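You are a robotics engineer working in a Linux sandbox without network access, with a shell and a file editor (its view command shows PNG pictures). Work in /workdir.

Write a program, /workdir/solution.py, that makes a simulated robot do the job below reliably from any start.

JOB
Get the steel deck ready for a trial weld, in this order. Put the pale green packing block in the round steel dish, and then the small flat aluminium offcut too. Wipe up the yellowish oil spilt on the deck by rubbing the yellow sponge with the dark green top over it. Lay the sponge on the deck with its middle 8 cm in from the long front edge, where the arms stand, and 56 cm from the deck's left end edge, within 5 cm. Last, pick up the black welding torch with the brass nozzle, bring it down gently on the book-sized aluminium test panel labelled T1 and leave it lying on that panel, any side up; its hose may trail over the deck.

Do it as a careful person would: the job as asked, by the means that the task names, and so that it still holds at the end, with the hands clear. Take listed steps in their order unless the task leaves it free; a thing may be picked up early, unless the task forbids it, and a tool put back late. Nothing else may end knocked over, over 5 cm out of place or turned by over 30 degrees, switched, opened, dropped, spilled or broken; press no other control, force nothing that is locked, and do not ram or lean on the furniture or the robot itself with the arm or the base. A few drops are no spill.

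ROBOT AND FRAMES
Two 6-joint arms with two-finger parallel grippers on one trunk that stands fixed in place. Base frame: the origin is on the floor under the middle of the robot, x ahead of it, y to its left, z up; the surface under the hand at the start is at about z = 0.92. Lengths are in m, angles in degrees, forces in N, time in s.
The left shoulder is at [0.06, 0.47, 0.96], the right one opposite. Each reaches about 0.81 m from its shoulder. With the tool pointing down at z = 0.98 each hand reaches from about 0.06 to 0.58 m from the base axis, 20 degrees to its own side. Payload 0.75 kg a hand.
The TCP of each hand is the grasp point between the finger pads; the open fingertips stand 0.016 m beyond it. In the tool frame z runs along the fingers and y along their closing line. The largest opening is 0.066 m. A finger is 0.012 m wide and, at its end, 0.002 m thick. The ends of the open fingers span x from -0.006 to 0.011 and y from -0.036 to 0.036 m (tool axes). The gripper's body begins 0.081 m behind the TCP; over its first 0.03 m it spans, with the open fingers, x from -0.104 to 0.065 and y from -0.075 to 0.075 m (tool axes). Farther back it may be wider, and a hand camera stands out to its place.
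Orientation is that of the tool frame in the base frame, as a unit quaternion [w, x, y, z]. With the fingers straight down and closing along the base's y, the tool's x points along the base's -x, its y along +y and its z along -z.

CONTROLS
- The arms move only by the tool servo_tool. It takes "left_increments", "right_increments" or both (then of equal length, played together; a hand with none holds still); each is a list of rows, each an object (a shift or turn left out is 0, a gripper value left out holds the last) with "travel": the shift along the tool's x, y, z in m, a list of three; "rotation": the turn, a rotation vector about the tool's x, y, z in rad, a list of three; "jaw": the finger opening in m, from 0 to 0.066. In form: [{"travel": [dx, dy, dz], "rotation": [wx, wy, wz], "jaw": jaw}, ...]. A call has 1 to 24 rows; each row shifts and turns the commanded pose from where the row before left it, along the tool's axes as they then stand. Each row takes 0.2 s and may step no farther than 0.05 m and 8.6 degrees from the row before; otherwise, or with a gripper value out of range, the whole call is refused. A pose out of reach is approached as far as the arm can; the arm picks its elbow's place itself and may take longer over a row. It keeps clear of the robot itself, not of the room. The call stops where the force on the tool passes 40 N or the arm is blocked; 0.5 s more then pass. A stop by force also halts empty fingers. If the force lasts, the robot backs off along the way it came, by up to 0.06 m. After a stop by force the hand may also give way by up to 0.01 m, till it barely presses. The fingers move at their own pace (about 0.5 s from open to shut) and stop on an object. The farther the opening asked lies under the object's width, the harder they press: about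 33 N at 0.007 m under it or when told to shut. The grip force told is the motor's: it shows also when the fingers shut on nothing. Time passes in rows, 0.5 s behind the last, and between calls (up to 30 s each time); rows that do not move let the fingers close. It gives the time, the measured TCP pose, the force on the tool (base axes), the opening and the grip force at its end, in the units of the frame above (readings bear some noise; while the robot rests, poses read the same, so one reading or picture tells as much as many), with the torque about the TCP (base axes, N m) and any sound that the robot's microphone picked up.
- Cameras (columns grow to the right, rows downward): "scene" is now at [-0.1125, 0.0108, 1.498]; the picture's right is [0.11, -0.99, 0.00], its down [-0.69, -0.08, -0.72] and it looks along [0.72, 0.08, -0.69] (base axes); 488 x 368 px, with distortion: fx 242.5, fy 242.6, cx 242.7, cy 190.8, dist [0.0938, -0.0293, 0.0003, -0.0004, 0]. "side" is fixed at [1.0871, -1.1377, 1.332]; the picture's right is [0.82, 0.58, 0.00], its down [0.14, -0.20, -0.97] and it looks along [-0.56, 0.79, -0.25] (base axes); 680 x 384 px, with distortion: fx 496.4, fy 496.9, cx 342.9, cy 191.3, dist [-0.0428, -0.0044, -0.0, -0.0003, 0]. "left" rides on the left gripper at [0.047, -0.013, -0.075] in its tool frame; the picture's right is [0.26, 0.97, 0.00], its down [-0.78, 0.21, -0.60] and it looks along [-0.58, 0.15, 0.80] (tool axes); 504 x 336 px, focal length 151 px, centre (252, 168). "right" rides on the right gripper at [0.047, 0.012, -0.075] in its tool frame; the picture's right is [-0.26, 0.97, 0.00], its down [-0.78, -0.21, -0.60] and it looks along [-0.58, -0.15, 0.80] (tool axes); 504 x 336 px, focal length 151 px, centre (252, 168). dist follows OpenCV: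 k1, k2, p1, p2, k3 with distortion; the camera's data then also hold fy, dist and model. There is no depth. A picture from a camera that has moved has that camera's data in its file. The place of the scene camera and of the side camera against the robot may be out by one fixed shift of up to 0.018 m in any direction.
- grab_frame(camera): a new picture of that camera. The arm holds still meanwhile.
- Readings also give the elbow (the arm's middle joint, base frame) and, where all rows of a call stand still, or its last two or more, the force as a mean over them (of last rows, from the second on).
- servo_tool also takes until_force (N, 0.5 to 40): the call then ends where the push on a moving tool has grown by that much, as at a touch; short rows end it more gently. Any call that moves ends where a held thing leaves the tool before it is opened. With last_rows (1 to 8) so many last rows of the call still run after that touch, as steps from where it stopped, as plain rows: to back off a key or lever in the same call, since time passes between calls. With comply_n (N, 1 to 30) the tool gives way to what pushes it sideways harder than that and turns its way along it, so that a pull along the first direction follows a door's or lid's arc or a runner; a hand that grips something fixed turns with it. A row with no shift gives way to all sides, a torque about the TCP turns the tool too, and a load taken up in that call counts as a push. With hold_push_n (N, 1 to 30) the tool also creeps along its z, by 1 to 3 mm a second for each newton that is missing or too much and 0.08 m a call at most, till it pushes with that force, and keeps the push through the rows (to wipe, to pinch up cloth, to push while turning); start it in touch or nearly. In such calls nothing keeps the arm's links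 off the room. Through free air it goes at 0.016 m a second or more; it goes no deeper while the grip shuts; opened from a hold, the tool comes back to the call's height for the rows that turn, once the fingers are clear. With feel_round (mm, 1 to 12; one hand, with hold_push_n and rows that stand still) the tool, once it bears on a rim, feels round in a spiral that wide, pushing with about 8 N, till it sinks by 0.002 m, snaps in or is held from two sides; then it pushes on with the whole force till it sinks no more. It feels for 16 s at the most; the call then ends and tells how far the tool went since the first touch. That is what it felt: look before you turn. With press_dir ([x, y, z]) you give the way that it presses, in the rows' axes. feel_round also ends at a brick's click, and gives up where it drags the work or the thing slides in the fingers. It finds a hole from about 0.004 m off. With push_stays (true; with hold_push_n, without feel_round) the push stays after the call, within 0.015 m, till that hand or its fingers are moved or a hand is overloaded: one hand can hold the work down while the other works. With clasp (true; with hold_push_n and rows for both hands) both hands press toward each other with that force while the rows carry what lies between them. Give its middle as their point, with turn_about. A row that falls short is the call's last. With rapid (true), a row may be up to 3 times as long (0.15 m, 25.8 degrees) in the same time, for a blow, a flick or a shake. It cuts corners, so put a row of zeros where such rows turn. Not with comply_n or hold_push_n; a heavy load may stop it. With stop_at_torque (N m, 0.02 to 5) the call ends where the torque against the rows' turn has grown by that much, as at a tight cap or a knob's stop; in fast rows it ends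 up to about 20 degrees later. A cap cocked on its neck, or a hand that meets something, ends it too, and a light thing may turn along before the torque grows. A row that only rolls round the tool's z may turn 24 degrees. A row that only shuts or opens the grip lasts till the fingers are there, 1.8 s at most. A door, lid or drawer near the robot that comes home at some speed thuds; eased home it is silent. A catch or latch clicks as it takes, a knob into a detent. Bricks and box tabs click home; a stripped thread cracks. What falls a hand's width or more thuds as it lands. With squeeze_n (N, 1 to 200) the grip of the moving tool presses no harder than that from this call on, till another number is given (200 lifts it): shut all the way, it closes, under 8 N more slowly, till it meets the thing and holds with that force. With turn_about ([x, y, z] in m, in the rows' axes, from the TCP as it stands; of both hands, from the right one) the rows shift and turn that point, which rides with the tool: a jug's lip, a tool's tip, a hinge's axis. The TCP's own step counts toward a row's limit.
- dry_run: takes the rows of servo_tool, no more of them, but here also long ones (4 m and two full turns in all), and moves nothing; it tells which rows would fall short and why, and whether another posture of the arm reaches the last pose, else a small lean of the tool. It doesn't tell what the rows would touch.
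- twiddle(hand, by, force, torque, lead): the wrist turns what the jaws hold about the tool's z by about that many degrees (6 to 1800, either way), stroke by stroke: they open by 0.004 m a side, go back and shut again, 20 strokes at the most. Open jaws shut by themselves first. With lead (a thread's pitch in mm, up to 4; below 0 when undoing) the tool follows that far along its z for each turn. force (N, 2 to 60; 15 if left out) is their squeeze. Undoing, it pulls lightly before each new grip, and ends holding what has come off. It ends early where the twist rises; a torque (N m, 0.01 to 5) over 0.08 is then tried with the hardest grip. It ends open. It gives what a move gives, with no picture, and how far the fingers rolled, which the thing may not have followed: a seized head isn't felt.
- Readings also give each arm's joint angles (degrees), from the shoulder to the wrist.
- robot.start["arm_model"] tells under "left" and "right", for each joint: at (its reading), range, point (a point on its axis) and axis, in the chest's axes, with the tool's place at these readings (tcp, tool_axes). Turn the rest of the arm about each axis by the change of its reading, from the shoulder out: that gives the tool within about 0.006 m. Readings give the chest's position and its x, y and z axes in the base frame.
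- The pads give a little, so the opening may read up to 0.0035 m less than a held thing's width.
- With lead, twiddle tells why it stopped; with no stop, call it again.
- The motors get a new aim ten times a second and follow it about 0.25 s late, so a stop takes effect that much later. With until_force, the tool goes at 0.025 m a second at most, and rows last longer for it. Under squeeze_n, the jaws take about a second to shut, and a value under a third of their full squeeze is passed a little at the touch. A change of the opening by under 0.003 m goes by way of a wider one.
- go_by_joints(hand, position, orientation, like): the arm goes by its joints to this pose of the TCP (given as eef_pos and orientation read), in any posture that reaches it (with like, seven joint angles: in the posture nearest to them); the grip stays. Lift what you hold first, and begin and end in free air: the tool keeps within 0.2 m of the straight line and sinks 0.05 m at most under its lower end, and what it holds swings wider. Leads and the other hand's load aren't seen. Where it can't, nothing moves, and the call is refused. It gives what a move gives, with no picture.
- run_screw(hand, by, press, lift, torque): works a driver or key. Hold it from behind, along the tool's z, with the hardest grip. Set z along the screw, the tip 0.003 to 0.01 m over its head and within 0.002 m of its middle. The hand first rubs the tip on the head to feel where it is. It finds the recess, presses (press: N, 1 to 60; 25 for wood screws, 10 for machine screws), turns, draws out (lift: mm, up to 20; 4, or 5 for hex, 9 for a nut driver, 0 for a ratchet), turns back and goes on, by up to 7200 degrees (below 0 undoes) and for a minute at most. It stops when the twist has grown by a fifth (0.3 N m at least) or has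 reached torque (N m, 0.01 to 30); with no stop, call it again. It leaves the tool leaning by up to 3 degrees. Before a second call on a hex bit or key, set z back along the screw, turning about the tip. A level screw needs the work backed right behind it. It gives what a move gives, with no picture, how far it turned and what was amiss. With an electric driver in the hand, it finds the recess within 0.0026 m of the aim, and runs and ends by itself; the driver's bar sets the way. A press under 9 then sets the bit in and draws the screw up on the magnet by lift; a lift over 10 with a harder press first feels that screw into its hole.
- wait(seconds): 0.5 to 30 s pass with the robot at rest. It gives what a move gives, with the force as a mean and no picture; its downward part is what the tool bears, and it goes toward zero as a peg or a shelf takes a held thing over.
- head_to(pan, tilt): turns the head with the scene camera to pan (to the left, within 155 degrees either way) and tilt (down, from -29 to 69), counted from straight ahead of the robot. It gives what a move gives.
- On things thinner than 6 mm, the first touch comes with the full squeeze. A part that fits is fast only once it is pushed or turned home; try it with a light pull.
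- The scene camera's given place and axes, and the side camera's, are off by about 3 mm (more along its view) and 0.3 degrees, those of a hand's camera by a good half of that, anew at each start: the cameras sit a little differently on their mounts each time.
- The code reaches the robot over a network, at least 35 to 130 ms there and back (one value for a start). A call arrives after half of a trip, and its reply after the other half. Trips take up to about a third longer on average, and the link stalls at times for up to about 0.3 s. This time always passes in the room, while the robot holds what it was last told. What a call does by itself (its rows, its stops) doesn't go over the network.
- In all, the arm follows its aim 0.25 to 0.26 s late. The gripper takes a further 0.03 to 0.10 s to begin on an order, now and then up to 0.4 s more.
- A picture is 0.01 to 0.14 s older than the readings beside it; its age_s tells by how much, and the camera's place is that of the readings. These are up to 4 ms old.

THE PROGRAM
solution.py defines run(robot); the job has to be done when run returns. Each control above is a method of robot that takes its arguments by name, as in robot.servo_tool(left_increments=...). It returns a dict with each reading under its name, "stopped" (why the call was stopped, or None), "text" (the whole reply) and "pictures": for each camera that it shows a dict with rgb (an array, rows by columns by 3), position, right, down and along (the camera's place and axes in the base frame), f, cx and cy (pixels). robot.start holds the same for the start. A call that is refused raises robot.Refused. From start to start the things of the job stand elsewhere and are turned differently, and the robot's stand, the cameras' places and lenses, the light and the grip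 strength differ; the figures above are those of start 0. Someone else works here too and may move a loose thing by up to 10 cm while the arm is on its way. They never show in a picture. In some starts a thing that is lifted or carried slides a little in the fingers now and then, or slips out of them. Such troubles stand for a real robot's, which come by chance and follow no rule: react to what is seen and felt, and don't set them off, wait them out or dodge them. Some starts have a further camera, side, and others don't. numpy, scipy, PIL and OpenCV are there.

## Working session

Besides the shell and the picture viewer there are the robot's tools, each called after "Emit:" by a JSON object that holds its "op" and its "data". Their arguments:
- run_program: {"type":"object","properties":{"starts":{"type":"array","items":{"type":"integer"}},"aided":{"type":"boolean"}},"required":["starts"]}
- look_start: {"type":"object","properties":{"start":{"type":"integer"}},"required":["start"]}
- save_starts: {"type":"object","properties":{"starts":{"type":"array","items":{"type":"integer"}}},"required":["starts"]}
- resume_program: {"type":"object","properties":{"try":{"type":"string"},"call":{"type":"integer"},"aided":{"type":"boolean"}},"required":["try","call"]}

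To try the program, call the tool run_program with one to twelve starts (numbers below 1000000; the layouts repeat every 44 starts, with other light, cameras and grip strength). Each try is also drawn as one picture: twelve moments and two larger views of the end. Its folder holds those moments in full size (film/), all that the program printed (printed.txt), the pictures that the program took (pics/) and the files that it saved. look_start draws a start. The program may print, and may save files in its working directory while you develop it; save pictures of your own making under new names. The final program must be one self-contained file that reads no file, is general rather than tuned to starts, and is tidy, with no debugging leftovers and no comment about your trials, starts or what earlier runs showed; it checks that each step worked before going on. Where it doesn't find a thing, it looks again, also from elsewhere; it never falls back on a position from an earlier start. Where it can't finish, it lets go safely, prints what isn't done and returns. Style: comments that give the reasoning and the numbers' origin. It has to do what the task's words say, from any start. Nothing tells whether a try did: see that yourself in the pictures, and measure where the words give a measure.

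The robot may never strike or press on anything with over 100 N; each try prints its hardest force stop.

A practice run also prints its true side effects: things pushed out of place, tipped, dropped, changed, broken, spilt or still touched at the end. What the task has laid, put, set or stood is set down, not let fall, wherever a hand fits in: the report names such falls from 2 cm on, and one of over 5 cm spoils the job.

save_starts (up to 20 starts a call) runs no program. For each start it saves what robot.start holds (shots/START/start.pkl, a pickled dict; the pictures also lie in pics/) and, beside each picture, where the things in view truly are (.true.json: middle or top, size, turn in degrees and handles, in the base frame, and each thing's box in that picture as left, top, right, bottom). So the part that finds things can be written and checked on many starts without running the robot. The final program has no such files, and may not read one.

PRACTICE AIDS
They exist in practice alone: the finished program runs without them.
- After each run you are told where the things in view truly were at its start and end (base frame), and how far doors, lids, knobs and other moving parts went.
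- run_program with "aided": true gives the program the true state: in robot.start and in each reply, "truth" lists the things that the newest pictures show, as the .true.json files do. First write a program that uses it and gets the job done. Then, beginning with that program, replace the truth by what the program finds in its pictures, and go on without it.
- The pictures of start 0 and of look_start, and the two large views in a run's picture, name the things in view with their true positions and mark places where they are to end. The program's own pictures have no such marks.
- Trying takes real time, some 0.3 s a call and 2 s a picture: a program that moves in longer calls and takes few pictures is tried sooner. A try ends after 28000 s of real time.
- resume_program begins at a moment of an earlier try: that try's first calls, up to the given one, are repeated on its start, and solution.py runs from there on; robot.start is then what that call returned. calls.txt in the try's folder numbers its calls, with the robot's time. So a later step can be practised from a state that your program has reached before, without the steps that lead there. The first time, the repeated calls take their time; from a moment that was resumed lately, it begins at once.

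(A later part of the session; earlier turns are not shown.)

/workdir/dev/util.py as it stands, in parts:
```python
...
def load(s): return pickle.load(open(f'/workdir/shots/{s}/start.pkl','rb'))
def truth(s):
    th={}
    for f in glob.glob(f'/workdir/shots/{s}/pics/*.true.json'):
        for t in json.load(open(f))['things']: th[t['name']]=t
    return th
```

```bash
cd /workdir; ls -R runs/004_start0 | head -40; head -50 runs/004_start0/printed.txt; head -5 runs/004_start0/calls.txt
```

```text
runs/004_start0:
calls.txt
film
film.png
pics
printed.txt
solution.py

runs/004_start0/film:
00_0s.png
01_0s.png
02_5s.png
03_5s.png
04_11s.png
05_11s.png
06_16s.png
07_16s.png
08_22s.png
09_22s.png
10_23s.png
11_23s.png

runs/004_start0/pics:
000_left.json
000_left.png
000_right.json
000_right.png
000_scene.json
000_scene.png
000_side.json
000_side.png
031_right.json
031_right.png
['stopped', 'text', 'clock', 'left_eef_pos', 'left_orientation', 'left_contact_force', 'left_torque', 'left_gripper_width', 'left_grasp_force', 'left_joint angles', 'left_elbow', 'right_eef_pos', 'right_orientation', 'right_contact_force', 'right_torque', 'right_gripper_width', 'right_grasp_force', 'right_joint angles', 'right_elbow', 'chest position', 'chest axes', 'head pan, tilt', 'truth', 'pictures', 'arm_model']
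start 0.0 [0.2583, -0.1318, 1.1153] [-0.003, -0.001, 1.0, -0.005] [-0.8, -0.6, 0.0] [59.6, 8.3, 0.0, 68.9, 0.0, 103.5, 59.5] 0.066 None ['scene', 'right', 'left', 'side']
zero 0.8 [0.2581, -0.1317, 1.1153] [-0.003, -0.001, 1.0, -0.005] [-0.3, 0.7, 1.2] [59.6, 8.2, 0.0, 68.9, 0.0, 103.5, 59.5] 0.066 None []
zero 1.5 [0.2581, -0.1317, 1.1153] [-0.003, -0.001, 1.0, -0.005] [0.2, 0.9, 1.0] [59.6, 8.2, 0.0, 68.9, 0.0, 103.5, 59.5] 0.066 None []
zero 2.3 [0.2582, -0.1317, 1.1153] [-0.003, -0.001, 1.0, -0.005] [-0.4, 0.2, 0.4] [59.6, 8.2, 0.0, 68.9, 0.0, 103.5, 59.5] 0.066 None []
clock: 2.3
left_eef_pos: [0.2794, 0.0798, 1.1151]
left_orientation: [-0.003, 0.001, 1.0, 0.005]
left_contact_force: [-0.9, 3.3, -2.9]
left_mean force: [-1.54, 3.21, -3.09]
left_torque: [-0.3, -0.08, -0.04]
left_gripper_width: 0.066
left_grasp_force: 0.0
left_joint angles: [60.6, 21.8, 0.0, 49.0, 0.1, 110.0, 60.5]
left_elbow: [0.1421, 0.3249, 1.216]
right_eef_pos: [0.2582, -0.1317, 1.1153]
right_orientation: [-0.003, -0.001, 1.0, -0.005]
right_contact_force: [-0.4, 0.2, 0.4]
right_mean force: [0.02, 1.18, 0.5]
right_torque: [-0.07, -0.1, -0.03]
right_gripper_width: 0.066
right_grasp_force: 0.0
right_joint angles: [59.6, 8.2, 0.0, 68.9, 0.0, 103.5, 59.5]
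right_elbow: [0.1119, -0.382, 1.248]
right joints allow a turn about the tool's z of: [110.0, -230.0]
chest position: [0.0, -0.0, 0.9601]
chest axes: [[1.0, 0.0, 0.0], [0.0, 1.0, 0.0], [0.0, 0.0, 1.0]]
head pan, tilt: [6.5, 44.0]
z2mm 3.1 [0.2585, -0.1309, 1.1155] [-0.002, -0.001, 1.0, -0.003] [3.1, 7.8, 8.6] [59.6, 8.2, 0.0, 68.9, 0.0, 103.3, 59.5] 0.066 None []
z2mm 3.9 [0.2586, -0.1311, 1.1129] [-0.003, -0.001, 1.0, -0.004] [4.0, 10.5, 8.9] [59.6, 8.2, 0.0, 69.4, 0.0, 103.0, 59.5] 0.066 None []
z2mm 4.6 [0.2587, -0.131, 1.1088] [-0.003, -0.001, 1.0, -0.006] [5.4, 10.9, 8.7] [59.6, 8.2, 0.0, 70.2, 0.1, 102.4, 59.5] 0.066 None []
z2mm 5.4 [0.2586, -0.1308, 1.1069] [-0.003, -0.001, 1.0, -0.006] [5.7, 11.8, 8.6] [59.6, 8.2, 0.0, 70.6, 0.1, 102.1, 59.5] 0.066 None []
z20mm 6.2 [0.2597, -0.1294, 1.0836] [-0.006, 0.0, 1.0, -0.011] [10.1, 14.7, 8.1] [59.6, 8.2, 0.0, 75.1, 0.1, 98.1, 59.5] 0.066 None []
z20mm 6.9 [0.2597, -0.1299, 1.062] [-0.008, 0.0, 1.0, -0.012] [9.7, 17.1, 7.1] [59.6, 8.0, 0.0, 79.5, 0.1, 94.2, 59.5] 0.066 None []
z-20mm 7.7 [0.2586, -0.1314, 1.077] [-0.009, 0.0, 1.0, -0.015] [-1.8, -2.5, -8.8] [59.6, 8.0, 0.0, 76.7, 0.1, 97.3, 59.5] 0.066 None []
z-20mm 8.5 [0.2583, -0.1319, 1.1037] [-0.004, -0.001, 1.0, -0.007] [-5.8, -9.2, -9.8] [59.6, 7.9, 0.0, 71.6, 0.1, 101.5, 59.5] 0.066 None []
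y2mm 9.2 [0.2584, -0.1313, 1.1091] [-0.003, -0.001, 1.0, -0.004] [-8.3, -13.8, -12.4] [59.6, 8.0, 0.0, 70.6, 0.1, 102.0, 59.5] 0.066 None []
y2mm 10.0 [0.2586, -0.1301, 1.1096] [-0.002, -0.001, 1.0, -0.003] [-9.2, -15.5, -11.4] [59.7, 8.1, 0.0, 70.2, 0.1, 102.1, 59.6] 0.066 None []
y2mm 10.8 [0.2586, -0.1287, 1.1093] [-0.002, -0.001, 1.0, -0.003] [-8.8, -15.1, -12.3] [59.8, 8.4, 0.0, 69.9, 0.1, 102.1, 59.7] 0.066 None []
y2mm 11.6 [0.2577, -0.1264, 1.1089] [-0.002, -0.001, 1.0, -0.003] [-7.6, -15.3, -12.3] [60.1, 8.7, 0.0, 69.6, 0.1, 102.2, 59.9] 0.066 None []
y-2mm 12.3 [0.2578, -0.1262, 1.1089] [-0.002, -0.001, 1.0, -0.003] [-5.6, -8.1, -6.9] [60.1, 8.7, 0.0, 69.5, 0.1, 102.2, 59.9] 0.066 None []
y-2mm 13.1 [0.2575, -0.1263, 1.1081] [-0.003, -0.001, 1.0, -0.003] [3.8, 8.9, 9.0] [60.1, 8.7, 0.0, 69.7, 0.1, 102.2, 59.9] 0.066 None []
y-2mm 13.9 [0.2586, -0.1279, 1.1067] [-0.004, -0.001, 1.0, -0.006] [5.2, 10.6, 8.5] [59.8, 8.7, 0.0, 70.0, 0.1, 102.1, 59.7] 0.066 None []
y-2mm 14.7 [0.259, -0.129, 1.1049] [-0.005, -0.001, 1.0, -0.009] [6.6, 14.0, 10.0] [59.7, 8.7, 0.0, 70.4, 0.1, 102.1, 59.6] 0.066 None []
x-2mm 15.4 [0.26, -0.1297, 1.1047] [-0.005, -0.001, 1.0, -0.009] [3.5, 8.5, 3.9] [59.5, 8.7, 0.0, 70.4, 0.1, 102.1, 59.4] 0.066 None []
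x-2mm 16.2 [0.2621, -0.1313, 1.1048] [-0.005, 0.0, 1.0, -0.008] [-3.9, -5.8, -7.2] [59.2, 8.7, 0.0, 70.4, 0.1, 102.1, 59.1] 0.066 None []
x-2mm 17.0 [0.2641, -0.1317, 1.1056] [-0.004, 0.0, 1.0, -0.007] [-7.4, -10.8, -10.8] [58.9, 8.6, 0.0, 70.3, 0.1, 102.1, 58.8] 0.066 None []
x-2mm 17.7 [0.2647, -0.1321, 1.106] [-0.004, 0.0, 1.0, -0.007] [-5.8, -10.2, -9.6] [58.7, 8.6, 0.0, 70.2, 0.1, 102.1, 58.7] 0.066 None []
far 19.1 [0.3502, -0.2508, 1.1037] [-0.012, -0.001, 1.0, -0.007] [14.9, 9.2, 9.2] [37.0, 2.6, 0.0, 78.6, 0.2, 100.5, 36.9] 0.066 None []
wait 21.7 [0.3509, -0.2516, 1.1031] [-0.012, 0.0, 1.0, -0.007] [12.3, 10.5, 8.0] [36.8, 2.5, 0.0, 78.7, 0.2, 100.4, 36.7] 0.066 None []
1 0.8 s servo_tool
2 1.5 s servo_tool
3 2.3 s servo_tool
4 3.1 s servo_tool
5 3.9 s servo_tool
```

```bash
cd /workdir; cat > dev/exp_base.py <<'E'
import numpy as np, pickle, time, cv2
from scipy.spatial.transform import Rotation as Rot
SH={'left':np.array([.06,.47,.96]),'right':np.array([.06,-.47,.96])}
def rv(v): return Rot.from_rotvec(v).as_matrix()
def toolR(yaw,tilt=0,tdir=0):
    a=np.radians(tdir)
    return rv(np.radians(tilt)*np.array([np.sin(a),-np.cos(a),0]))@rv([0,0,np.radians(yaw)])@np.diag([-1.,1,-1])
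def pose(r,h):
    q=r[h+'_orientation']; return np.array(r[h+'_eef_pos']),Rot.from_quat([q[1],q[2],q[3],q[0]]).as_matrix()
class Bot:
    def __init__(s,robot):
        s.robot=robot; s.r=robot.start; s.cmd={h:pose(s.r,h) for h in SH}; s.log=[]; s.truth={}
        s.upd(robot.start)
    def upd(s,r):
        for t in r.get('truth') or []: s.truth[t['name']]=t
    def rows(s,h,p,R,jaw,n):
        p0,R0=s.cmd[h]; w=Rot.from_matrix(R0.T@R).as_rotvec(); out=[]
        for i in range(n):
            Ri=R0@rv(w*i/n); d={'travel':(Ri.T@(p-p0)/n).tolist(),'rotation':(w/n).tolist()}
            if jaw is not None: d['jaw']=jaw
            out.append(d)
        s.cmd[h]=(np.array(p,float),R); return out
    def go(s,h,p,R=None,jaw=None,step=.04,**kw):
        p=np.array(p,float); p0,R0=s.cmd[h]; R=R0 if R is None else R
        n=int(max(1,np.ceil(np.linalg.norm(p-p0)/step),np.ceil(Rot.from_matrix(R0.T@R).magnitude()/.14)))
        rows=s.rows(h,p,R,jaw,n)
        for i in range(0,n,24):
            s.r=s.robot.servo_tool(**{h+'_increments':rows[i:i+24]},**kw)
            if s.r['stopped']: print('STOP',s.r['stopped']); s.cmd[h]=pose(s.r,h); break
        return s.r
    def show(s,h,tag=''):
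        r=s.r;p,R=pose(r,h);c,Rc=s.cmd[h]
        print(tag,r['clock'],p,'err',((p-c)*1000).round(1),np.degrees(Rot.from_matrix(R@Rc.T).as_rotvec()).round(1),'F',r[h+'_contact_force'],r[h+'_joint angles'],r[h+'_gripper_width'],r[h+'_grasp_force'])
    def pic(s,cam,tag=''):
        g=s.robot.grab_frame(camera=cam); s.upd(g)
        s.log.append(dict(tag=tag,cam=cam,pic=g['pictures'][cam],r={k:v for k,v in s.r.items() if k!='pictures'},truth=dict(s.truth),seen=g.get('truth')))
        return g['pictures'][cam]
    def save(s): pickle.dump(s.log,open('log.pkl','wb'))
E
cat > dev/e2.py <<'E'
def run(robot):
    b=Bot(robot)
    for h in SH: b.go(h,[.27,SH[h][1],1.15],toolR(0)); b.show(h,'park')
    b.r=robot.head_to(pan=0,tilt=48); b.pic('scene','home')
    b.r=robot.head_to(pan=-45,tilt=35); b.pic('scene','right')
    b.r=robot.head_to(pan=0,tilt=48)
    T=b.truth
    pc=np.array(T['aluminium test panel']['centre']); bl=np.array(T['packing block']['centre']);of=np.array(T['aluminium offcut']['centre'])
    yaw=(T['packing block']['yaw']+60)%180-60
    h='right'
    for tag,p,R in [('p1',[pc[0],pc[1],1.10],toolR(0)),('p2',[pc[0],pc[1],1.04],toolR(0)),('p3',[pc[0],pc[1],1.04],toolR(60)),('p4',[pc[0],pc[1],1.04],toolR(-40)),
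        ('p5',[pc[0],pc[1],1.04],toolR(0,30,20)),('b1',[bl[0],bl[1],1.04],toolR(yaw)),('b2',[bl[0],bl[1],1.0],toolR(yaw)),('o2',[of[0],of[1],1.0],toolR(yaw)),('o3',[of[0],of[1],.985],toolR(yaw)),('o1',[of[0],of[1],1.04],toolR(yaw))]:
        b.go(h,p,R); b.show(h,tag); b.pic(h,tag)
    tc=np.array(T['welding torch']['centre'])
    b.go(h,[tc[0]-.05,tc[1],1.07],toolR(0,30,10)); b.show(h,'t1'); b.pic(h,'t1')
    b.go(h,[tc[0]-.0,tc[1]+.02,1.02],toolR(-45,35,10)); b.show(h,'t2'); b.pic(h,'t2')
    b.go(h,[.3,-.47,1.15],toolR(0))
    h='left'; dc=np.array(T['steel parts dish']['centre']); sp=np.array(T['sponge']['centre'])
    b.go(h,[dc[0],dc[1],1.08],toolR(0)); b.show(h,'d1'); b.pic(h,'d1')
    b.go(h,[dc[0],dc[1],1.02],toolR(-40)); b.show(h,'d2'); b.pic(h,'d2')
    b.go(h,[sp[0],sp[1],1.06],toolR(-40,20,-40)); b.show(h,'s1'); b.pic(h,'s1')
    b.go(h,[sp[0],sp[1],1.0],toolR(-40,20,-40)); b.show(h,'s2'); b.pic(h,'s2')
    b.save()
E
cat dev/exp_base.py dev/e2.py > solution.py
```

```text
(no output)
```

Emit:
{"op": "run_program", "data": {"starts": [4,9,19], "aided": true}}

```text
start 4: the program ran to its end; ended at 38 s after 40 calls; force stops 0; side effects: sponge was laid on the spill, not wiped over it; picture: runs/005_start4/film.png
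truly, at the start (base frame, m): packing block middle [0.354, -0.273, 0.95], turned -103.0 degrees; steel parts dish middle [0.307, 0.084, 0.941], turned 159.0 degrees; aluminium offcut middle [0.329, -0.38, 0.945], turned -103.0 degrees; sponge middle [0.475, 0.109, 0.936]; steel deck top [0.57, -0.3, 0.92], turned -90.0 degrees; welding torch middle [0.641, -0.442, 0.938], turned -90.0 degrees; aluminium test panel middle [0.36, -0.336, 0.931], turned -103.0 degrees; pliers middle [0.342, 0.299, 0.928], turned -90.0 degrees; gas nozzle middle [0.541, -0.351, 0.93], turned -90.0 degrees; torch trigger middle [0.663, -0.452, 0.939], slid to -0.0 (shut 0.0, open 0.005)
truly, at the end (base frame, m): packing block middle [0.354, -0.273, 0.95], turned -103.0 degrees; steel parts dish middle [0.307, 0.084, 0.941], turned 159.0 degrees; aluminium offcut middle [0.329, -0.38, 0.945], turned -103.0 degrees; sponge middle [0.475, 0.109, 0.936]; steel deck top [0.57, -0.3, 0.92], turned -90.0 degrees; welding torch middle [0.641, -0.442, 0.938], turned -90.0 degrees; aluminium test panel middle [0.36, -0.336, 0.931], turned -103.0 degrees; scouring pad middle [0.66, 0.19, 0.925], turned -78.0 degrees; pliers middle [0.342, 0.299, 0.928], turned -90.0 degrees; gas nozzle middle [0.541, -0.351, 0.93], turned -90.0 degrees; spray bottle middle [0.85, 0.12, 1.055], turned 70.0 degrees; spray bottle trigger middle [0.837, 0.086, 1.145], turned to -0.0 degrees (shut 0.0, open 20.0); torch trigger middle [0.663, -0.452, 0.939], slid to -0.0 (shut 0.0, open 0.005)
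truly, parts that move: torch trigger slides from 0 (shut) to 5 (open) mm: -0 at the start, -0 to -0 on the way, -0 at the end; spray bottle trigger turns from 0 (shut) to 20 (open) degrees: -0 at the start, -0 to -0 on the way, -0 at the end
 9.7] [0.0, -24.5, 0.0, 96.9, -0.1, 108.2, 0.0] 0.0659 0.0
park 2.1 [ 0.2738 -0.4676  1.1478] err [ 3.8  2.4 -2.2] [0.1 0.2 0.1] F [9.3, 0.0, 7.0] [0.5, -24.8, 0.0, 97.3, 0.1, 107.7, 0.4] 0.0659 0.0
p1 8.0 [ 0.3555 -0.3384  1.101 ] err [-4.5 -2.4  1. ] [0.2 0.2 0. ] F [-9.9, -5.1, -6.7] [23.9, -6.3, 0.0, 89.4, 0.3, 97.1, 23.9] 0.0659 0.1
p2 9.0 [ 0.3592 -0.3351  1.0452] err [-0.8  0.9  5.2] [ 0.3 -0.3  0. ] F [1.6, 0.4, 4.7] [24.1, -6.1, 0.0, 99.8, 0.3, 85.8, 24.1] 0.0659 0.0
p3 11.2 [ 0.3591 -0.335   1.0421] err [-0.9  1.   2.1] [ 0.4 -0.2 -0.3] F [-7.4, -3.1, -3.7] [24.1, -6.0, 0.0, 100.3, 0.2, 85.4, -35.7] 0.0659 0.0
p4 14.4 [ 0.3598 -0.3358  1.0416] err [-0.2  0.2  1.6] [ 0.1 -0.3  0.2] F [-5.5, -3.3, -2.9] [24.1, -5.9, 0.0, 100.3, 0.1, 85.3, 63.8] 0.0659 0.0
p5 16.4 [ 0.3612 -0.3344  1.0371] err [ 1.2  1.6 -2.9] [-0.4  0.9 -0.1] F [9.9, 5.8, 4.3] [26.1, -23.0, 0.0, 122.2, -3.8, 51.9, 27.6] 0.0659 0.0
b1 19.3 [ 0.3534 -0.2755  1.0417] err [-0.6 -2.5  1.7] [ 0.1 -0.3 -0.6] F [-10.0, -7.0, -6.7] [33.6, -1.6, 0.0, 95.4, -0.1, 85.8, -42.9] 0.0659 0.1
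b2 20.3 [ 0.3548 -0.2736  1.0058] err [ 0.8 -0.6  5.8] [ 0.2 -0.7 -0.2] F [2.0, -0.4, 5.9] [33.8, -0.5, 0.0, 101.1, -0.2, 78.7, -43.0] 0.0659 0.1
o2 21.5 [ 0.3297 -0.3773  0.9982] err [ 0.7  2.7 -1.8] [-0.3  0.5  0. ] F [10.7, 4.6, 3.1] [19.1, -12.2, 0.0, 115.3, -0.2, 77.5, -57.9] 0.0659 0.0
o3 22.3 [ 0.3291 -0.3789  0.9869] err [0.1 1.1 1.9] [-0.  -0.3 -0.1] F [5.7, 2.7, 5.3] [18.8, -12.4, 0.0, 117.7, -0.2, 74.5, -58.1] 0.0659 0.1
o1 23.3 [ 0.3285 -0.3795  1.032 ] err [-0.5  0.5 -8. ] [-0.4  0.9 -0.1] F [1.6, 0.3, -7.5] [18.7, -13.3, 0.0, 109.8, -0.2, 84.5, -58.2] 0.0659 0.0
t1 26.1 [ 0.5864 -0.439   1.0683] err [-4.6  3.  -1.7] [0.3 0.7 0.7] F [-16.6, 0.2, -4.3] [1.5, 14.0, 0.0, 74.9, 5.6, 62.2, -0.5] 0.0659 0.1
t2 27.9 [ 0.6391 -0.4233  1.0191] err [-1.9 -1.3 -0.9] [0.4 0.5 0.2] F [-17.1, -1.8, -3.8] [3.1, 22.6, 0.0, 73.2, 5.7, 50.2, 45.7] 0.0659 0.1
d1 33.1 [0.3056 0.0861 1.0792] err [-1.4  2.1 -0.8] [ 0.7 -0.1 -0.1] F [-9.8, 15.7, -10.7] [57.6, 21.2, 0.0, 57.1, -0.4, 102.3, 57.4] 0.0659 0.1
d2 34.7 [0.3079 0.0833 1.0071] err [  0.9  -0.7 -12.9] [1.9 0.4 0.2] F [9.4, -15.4, 5.0] [57.6, 21.6, 0.0, 70.3, -0.6, 89.9, 17.8] 0.0659 0.1
s1 36.3 [0.4727 0.1124 1.0569] err [-2.3  3.4 -3.1] [1.3 0.1 0.2] F [-15.6, 13.0, -7.3] [41.4, 25.7, 0.0, 56.3, -1.5, 79.0, 1.5] 0.0659 0.1
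s2 37.3 [0.4755 0.109  0.9992] err [ 0.5  0.  -0.8] [ 0.7 -0.1 -0. ] F [2.7, -3.3, 6.1] [41.4, 25.8, 0.0, 67.4, -1.2, 67.3, 1.5] 0.0659 0.0

start 9: the program ran to its end; ended at 39 s after 40 calls; force stops 0; side effects: sponge was laid on the spill, not wiped over it; picture: runs/005_start9/film.png
truly, at the start (base frame, m): packing block middle [0.353, -0.078, 0.95], turned -108.0 degrees; steel parts dish middle [0.3, 0.346, 0.941], turned 68.0 degrees; aluminium offcut middle [0.32, -0.182, 0.945], turned -108.0 degrees; sponge middle [0.478, 0.341, 0.936]; steel deck top [0.57, -0.05, 0.92], turned -90.0 degrees; welding torch middle [0.641, -0.192, 0.938], turned -90.0 degrees; aluminium test panel middle [0.354, -0.141, 0.931], turned -108.0 degrees; pliers middle [0.342, 0.549, 0.928], turned -90.0 degrees; scouring pad middle [0.66, 0.44, 0.925], turned -78.0 degrees; brass earth block middle [0.506, -0.79, 0.958], turned -90.0 degrees; rubber pad middle [0.5, -0.79, 0.923], turned -88.0 degrees
truly, at the end (base frame, m): packing block middle [0.353, -0.078, 0.95], turned -108.0 degrees; steel parts dish middle [0.3, 0.346, 0.941], turned 68.0 degrees; aluminium offcut middle [0.32, -0.182, 0.945], turned -108.0 degrees; sponge middle [0.478, 0.341, 0.936]; steel deck top [0.57, -0.05, 0.92], turned -90.0 degrees; welding torch middle [0.641, -0.192, 0.938], turned -90.0 degrees; aluminium test panel middle [0.354, -0.141, 0.931], turned -108.0 degrees; scouring pad middle [0.66, 0.44, 0.925], turned -78.0 degrees; pliers middle [0.342, 0.549, 0.928], turned -90.0 degrees; spray bottle middle [0.85, 0.37, 1.055], turned 70.0 degrees; spray bottle trigger middle [0.837, 0.336, 1.145], turned to -0.0 degrees (shut 0.0, open 20.0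); brass earth block middle [0.506, -0.79, 0.958], turned -90.0 degrees; rubber pad middle [0.5, -0.79, 0.923], turned -88.0 degrees
truly, parts that move: torch trigger slides from 0 (shut) to 5 (open) mm: -0 at the start, -0 to -0 on the way, -0 at the end; spray bottle trigger turns from 0 (shut) to 20 (open) degrees: -0 at the start, -0 to -0 on the way, -0 at the end
9, 0.0, 97.3, 0.4, 107.6, 0.5] 0.066 0.1
park 2.5 [ 0.2727 -0.4706  1.1495] err [ 2.7 -0.6 -0.5] [ 0.   0.5 -0.2] F [8.4, -0.6, 8.8] [-0.1, -24.7, 0.0, 96.9, -0.1, 108.3, 0.0] 0.066 0.2
p1 9.6 [ 0.3544 -0.1446  1.0973] err [ 0.4 -3.6 -2.7] [-0.6 -0.1  0.1] F [-12.5, -14.0, -10.7] [48.0, 17.8, 0.0, 58.7, -0.4, 103.9, 47.8] 0.066 0.1
p2 10.6 [ 0.3575 -0.1402  1.0276] err [  3.5   0.8 -12.4] [-1.7  0.9  0.1] F [13.3, 14.1, 5.5] [48.2, 18.3, 0.0, 71.4, -0.5, 92.1, 48.0] 0.066 0.0
p3 13.1 [ 0.3567 -0.1394  1.0262] err [  2.7   1.6 -13.8] [-1.7  0.6 -0.4] F [9.7, 10.1, 2.0] [48.4, 18.1, 0.0, 72.1, -0.6, 91.4, -11.3] 0.066 0.1
p4 16.4 [ 0.3553 -0.1396  1.0268] err [  1.3   1.4 -13.2] [-1.8  0.9  0.5] F [7.7, 9.2, 1.9] [48.4, 18.0, 0.0, 72.0, -0.4, 91.8, 87.9] 0.066 0.2
p5 18.4 [ 0.3556 -0.1389  1.0291] err [  1.6   2.1 -10.9] [-1.6  1.  -0.7] F [10.2, 11.6, 3.7] [55.9, 2.0, 0.0, 98.2, -20.5, 58.5, 63.7] 0.066 0.0
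b1 21.1 [ 0.3556 -0.0802  1.0362] err [ 2.6 -2.2 -3.8] [-0.6 -0.4 -0.7] F [-11.3, -17.5, -8.5] [53.1, 27.7, 0.0, 55.0, -0.6, 97.5, -18.4] 0.066 0.1
b2 22.1 [ 0.3552 -0.0778  0.9938] err [ 2.2  0.2 -6.2] [-1.  -0.  -0.1] F [7.9, 8.8, 5.2] [53.3, 28.0, 0.0, 62.6, -0.6, 90.2, -18.7] 0.066 0.1
o2 23.4 [ 0.3217 -0.1765  0.9903] err [ 1.7  5.5 -9.7] [-1.5  0.5  0. ] F [9.5, 11.8, 3.5] [48.6, 8.6, 0.0, 92.4, -0.6, 80.4, -23.4] 0.066 0.0
o3 24.3 [ 0.321  -0.1794  0.9778] err [ 1.   2.6 -7.2] [-1.2  0.3  0. ] F [7.3, 10.9, 3.3] [48.4, 8.4, 0.0, 95.2, -0.6, 77.5, -23.6] 0.066 0.1
o1 25.3 [ 0.3202 -0.1812  1.0254] err [  0.2   0.8 -14.6] [-1.7  0.8 -0.1] F [0.2, 0.1, -7.5] [48.3, 7.1, 0.0, 87.8, -0.6, 87.0, -23.6] 0.066 0.1
t1 28.0 [ 0.588  -0.1896  1.0664] err [-3.   2.4 -3.6] [-0.6  0.4  0.5] F [-20.7, -12.8, -9.9] [31.5, 32.5, 0.0, 46.2, -11.0, 74.0, 31.3] 0.066 0.0
t2 29.9 [ 0.6402 -0.1706  1.0166] err [-0.8  1.4 -3.4] [-0.6  0.7  0.2] F [-23.5, -14.4, -8.4] [30.9, 43.7, 0.0, 37.4, -12.8, 67.1, 77.1] 0.066 0.1
d1 34.3 [0.2989 0.3478 1.0867] err [-1.1  1.8  6.7] [-0.7 -0.7 -0.1] F [-0.5, -0.4, 5.9] [26.9, -17.6, 0.0, 103.3, 0.3, 93.4, 26.8] 0.066 0.0
d2 35.9 [0.2999 0.3451 1.0257] err [-0.1 -0.9  5.7] [-0.7 -0.7  0.6] F [0.3, 1.0, 6.2] [27.3, -16.9, 0.0, 114.4, 0.3, 81.7, -12.2] 0.066 0.0
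s1 37.6 [0.4739 0.3424 1.0601] err [-4.1  1.4  0.1] [-0.1  0.3 -0.2] F [-13.2, 3.2, -4.3] [13.0, 2.4, 0.0, 89.3, 9.6, 70.9, -29.0] 0.066 0.0
s2 38.7 [0.4788 0.3413 1.0052] err [0.8 0.3 5.2] [-0.3 -0.5 -0.3] F [0.7, -0.9, 5.8] [12.9, 4.1, 0.0, 98.0, 10.6, 59.9, -31.3] 0.066 0.1

start 19: the program ran to its end; ended at 41 s after 40 calls; force stops 0; side effects: sponge was laid on the spill, not wiped over it; picture: runs/005_start19/film.png
truly, at the start (base frame, m): packing block middle [0.404, -0.365, 0.95], turned 87.0 degrees; steel parts dish middle [0.294, 0.141, 0.941], turned -105.0 degrees; aluminium offcut middle [0.41, -0.255, 0.945], turned 87.0 degrees; sponge middle [0.461, 0.152, 0.936]; steel deck top [0.57, -0.2, 0.92], turned -90.0 degrees; welding torch middle [0.641, -0.342, 0.938], turned -90.0 degrees; aluminium test panel middle [0.387, -0.304, 0.931], turned 87.0 degrees; gas nozzle middle [0.54, -0.252, 0.93], turned -90.0 degrees; torch trigger middle [0.662, -0.353, 0.939], slid to -0.0 (shut 0.0, open 0.005); pliers middle [0.342, 0.399, 0.928], turned -90.0 degrees
truly, at the end (base frame, m): packing block middle [0.404, -0.365, 0.95], turned 87.0 degrees; steel parts dish middle [0.294, 0.141, 0.941], turned -105.0 degrees; aluminium offcut middle [0.41, -0.255, 0.945], turned 87.0 degrees; sponge middle [0.461, 0.152, 0.936]; steel deck top [0.57, -0.2, 0.92], turned -90.0 degrees; welding torch middle [0.641, -0.342, 0.938], turned -90.0 degrees; aluminium test panel middle [0.387, -0.304, 0.931], turned 87.0 degrees; scouring pad middle [0.66, 0.29, 0.925], turned -78.0 degrees; pliers middle [0.342, 0.399, 0.928], turned -90.0 degrees; gas nozzle middle [0.54, -0.252, 0.93], turned -90.0 degrees; spray bottle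 middle [0.85, 0.22, 1.055], turned 70.0 degrees; spray bottle trigger middle [0.838, 0.185, 1.145], turned to -0.0 degrees (shut 0.0, open 20.0); torch trigger middle [0.662, -0.353, 0.939], slid to -0.0 (shut 0.0, open 0.005)
truly, parts that move: torch trigger slides from 0 (shut) to 5 (open) mm: -0 at the start, -0 to -0 on the way, -0 at the end; spray bottle trigger turns from 0 (shut) to 20 (open) degrees: -0 at the start, -0 to -0 on the way, -0 at the end
.4  1.1 -0.8] [-0.8  0.3 -0.2] F [9.8, 0.4, 6.2] [-1.1, -24.6, 0.0, 96.9, 0.8, 108.2, -1.1] 0.066 0.0
park 4.4 [ 0.2772 -0.4696  1.1486] err [ 7.2  0.4 -1.4] [0.3 0.1 0.1] F [10.9, 1.0, 7.4] [-0.2, -24.2, 0.0, 96.7, 0.4, 107.7, -0.3] 0.066 0.1
p1 10.7 [ 0.3845 -0.3086  1.102 ] err [-2.5 -4.6  2. ] [0.  0.2 0. ] F [-11.4, -7.3, -7.3] [26.4, 1.3, 0.0, 80.4, 0.1, 98.6, 26.3] 0.066 0.0
p2 11.7 [ 0.3881 -0.3044  1.0439] err [ 1.1 -0.4  3.9] [0.1 0.  0. ] F [4.5, 1.3, 6.1] [26.7, 1.6, 0.0, 91.2, 0.1, 87.2, 26.6] 0.066 0.0
p3 14.0 [ 0.3873 -0.3034  1.0404] err [0.3 0.6 0.4] [ 0.3  0.  -0.2] F [3.0, 1.8, 3.3] [26.9, 1.6, 0.0, 91.9, 0.2, 86.5, -33.0] 0.066 0.0
p4 17.3 [ 0.3873 -0.3035  1.0399] err [ 0.3  0.5 -0.1] [0.1 0.1 0.3] F [-0.1, -0.1, 1.0] [26.9, 1.5, 0.0, 92.0, 0.2, 86.4, 66.5] 0.066 0.0
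p5 19.3 [ 0.3886 -0.3023  1.0354] err [ 1.6  1.7 -4.6] [-0.5  1.  -0.2] F [11.2, 7.6, 4.3] [29.7, -15.3, 0.0, 115.8, -6.2, 51.0, 32.5] 0.066 0.0
b1 22.4 [ 0.4022 -0.3649  1.0411] err [-1.8  0.1  1.1] [ 0.6 -0.1 -0.3] F [-14.2, -3.9, -7.3] [16.8, -0.4, 0.0, 94.1, 0.5, 86.0, -70.0] 0.066 0.0
b2 23.5 [ 0.4045 -0.3646  1.0061] err [0.5 0.4 6.1] [ 0.7 -0.4 -0.1] F [1.2, 1.0, 6.2] [16.8, 0.7, 0.0, 99.5, 0.5, 79.2, -70.2] 0.066 0.1
o2 24.7 [ 0.4088 -0.2578  1.0027] err [-1.2 -2.8  2.7] [ 0.4 -0.1 -0.1] F [-13.5, -7.9, -5.5] [31.2, 9.9, 0.0, 88.3, 0.2, 81.6, -55.8] 0.066 0.1
o3 25.6 [ 0.4116 -0.2549  0.9932] err [1.6 0.1 8.2] [ 0.6 -0.4 -0.1] F [1.0, 0.8, 6.5] [31.3, 10.7, 0.0, 89.0, 0.2, 79.7, -55.6] 0.066 0.1
o1 26.7 [ 0.4107 -0.2551  1.033 ] err [ 0.7 -0.1 -7. ] [-0.1  0.8 -0.1] F [-6.5, -4.5, -7.8] [31.4, 10.7, 0.0, 81.4, 0.2, 88.7, -55.6] 0.066 0.0
t1 29.7 [ 0.5869 -0.3405  1.0701] err [-4.1  1.5  0.1] [0.4 0.4 0.5] F [-18.1, -4.4, -6.1] [14.3, 17.0, 0.0, 70.3, -1.6, 63.3, 14.3] 0.066 0.0
t2 31.6 [ 0.6387 -0.3235  1.0205] err [-2.3 -1.5  0.5] [-0.   0.7  0. ] F [-19.4, -5.8, -3.7] [15.2, 26.1, 0.0, 67.3, -3.5, 52.6, 61.5] 0.066 0.0
d1 36.6 [0.2912 0.1475 1.0833] err [-2.8  6.5  3.3] [-0.3  0.1  0. ] F [-9.3, 14.2, -10.4] [54.2, 7.5, 0.0, 76.1, 0.3, 96.2, 54.2] 0.066 0.0
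d2 38.3 [0.2936 0.1408 1.0292] err [-0.4 -0.2  9.2] [-1.  -0.5  0.3] F [0.5, -2.7, 7.5] [54.5, 7.9, 0.0, 85.8, 0.2, 85.2, 14.8] 0.066 0.0
s1 40.0 [0.4576 0.1558 1.0619] err [-3.4  3.8  1.9] [0.  0.7 0.2] F [-16.0, 11.6, -7.5] [37.9, 16.2, 0.0, 70.2, 1.1, 74.2, -1.9] 0.066 0.1
s2 41.0 [0.4628 0.1525 1.0082] err [1.8 0.5 8.2] [-0.7 -0.2  0.5] F [2.9, -2.5, 6.0] [37.8, 17.0, 0.0, 79.5, 1.2, 62.9, -2.1] 0.066 0.0
```

```bash
ls /workdir/runs /workdir/runs/*_start4
```

```text
/workdir/runs:
004_start0
005_start19
005_start4
005_start9

/workdir/runs/005_start4:
calls.txt
film
film.png
log.pkl
pics
printed.txt
solution.py
```

```bash
cd /workdir/dev; cat > lm.py <<'E'
import sys,pickle,cv2,numpy as np
def montage(ims,cols,out,scale=1):
    h=max(i.shape[0] for i in ims);w=max(i.shape[1] for i in ims)
    ims=[cv2.copyMakeBorder(i,0,h-i.shape[0],0,w-i.shape[1],0) for i in ims]
    while len(ims)%cols: ims.append(ims[0]*0)
    m=np.vstack([np.hstack(ims[i:i+cols]) for i in range(0,len(ims),cols)])
    if scale!=1: m=cv2.resize(m,None,fx=scale,fy=scale,interpolation=cv2.INTER_AREA if scale<1 else cv2.INTER_CUBIC)
    cv2.imwrite(out,m)
if __name__=='__main__':
    L=pickle.load(open(f'/workdir/runs/{sys.argv[1]}/log.pkl','rb'))
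    want=sys.argv[3:]
    ims=[]
    for i,e in enumerate(L):
        if want and e['tag'] not in want and str(i) not in want: continue
        im=e['pic']['rgb'][...,::-1].copy(); cv2.putText(im,f"{i} {e['tag']}",(5,20),0,0.6,(0,255,255),2); ims.append(im)
    montage(ims,int(sys.argv[2]),'/workdir/v/m1.png')
E
python3 lm.py 005_start19 3 home right p1 p2 p3 p5 b2 o2 o3 t1 t2 d1 d2 s1 s2
```

```text
(no output)
```

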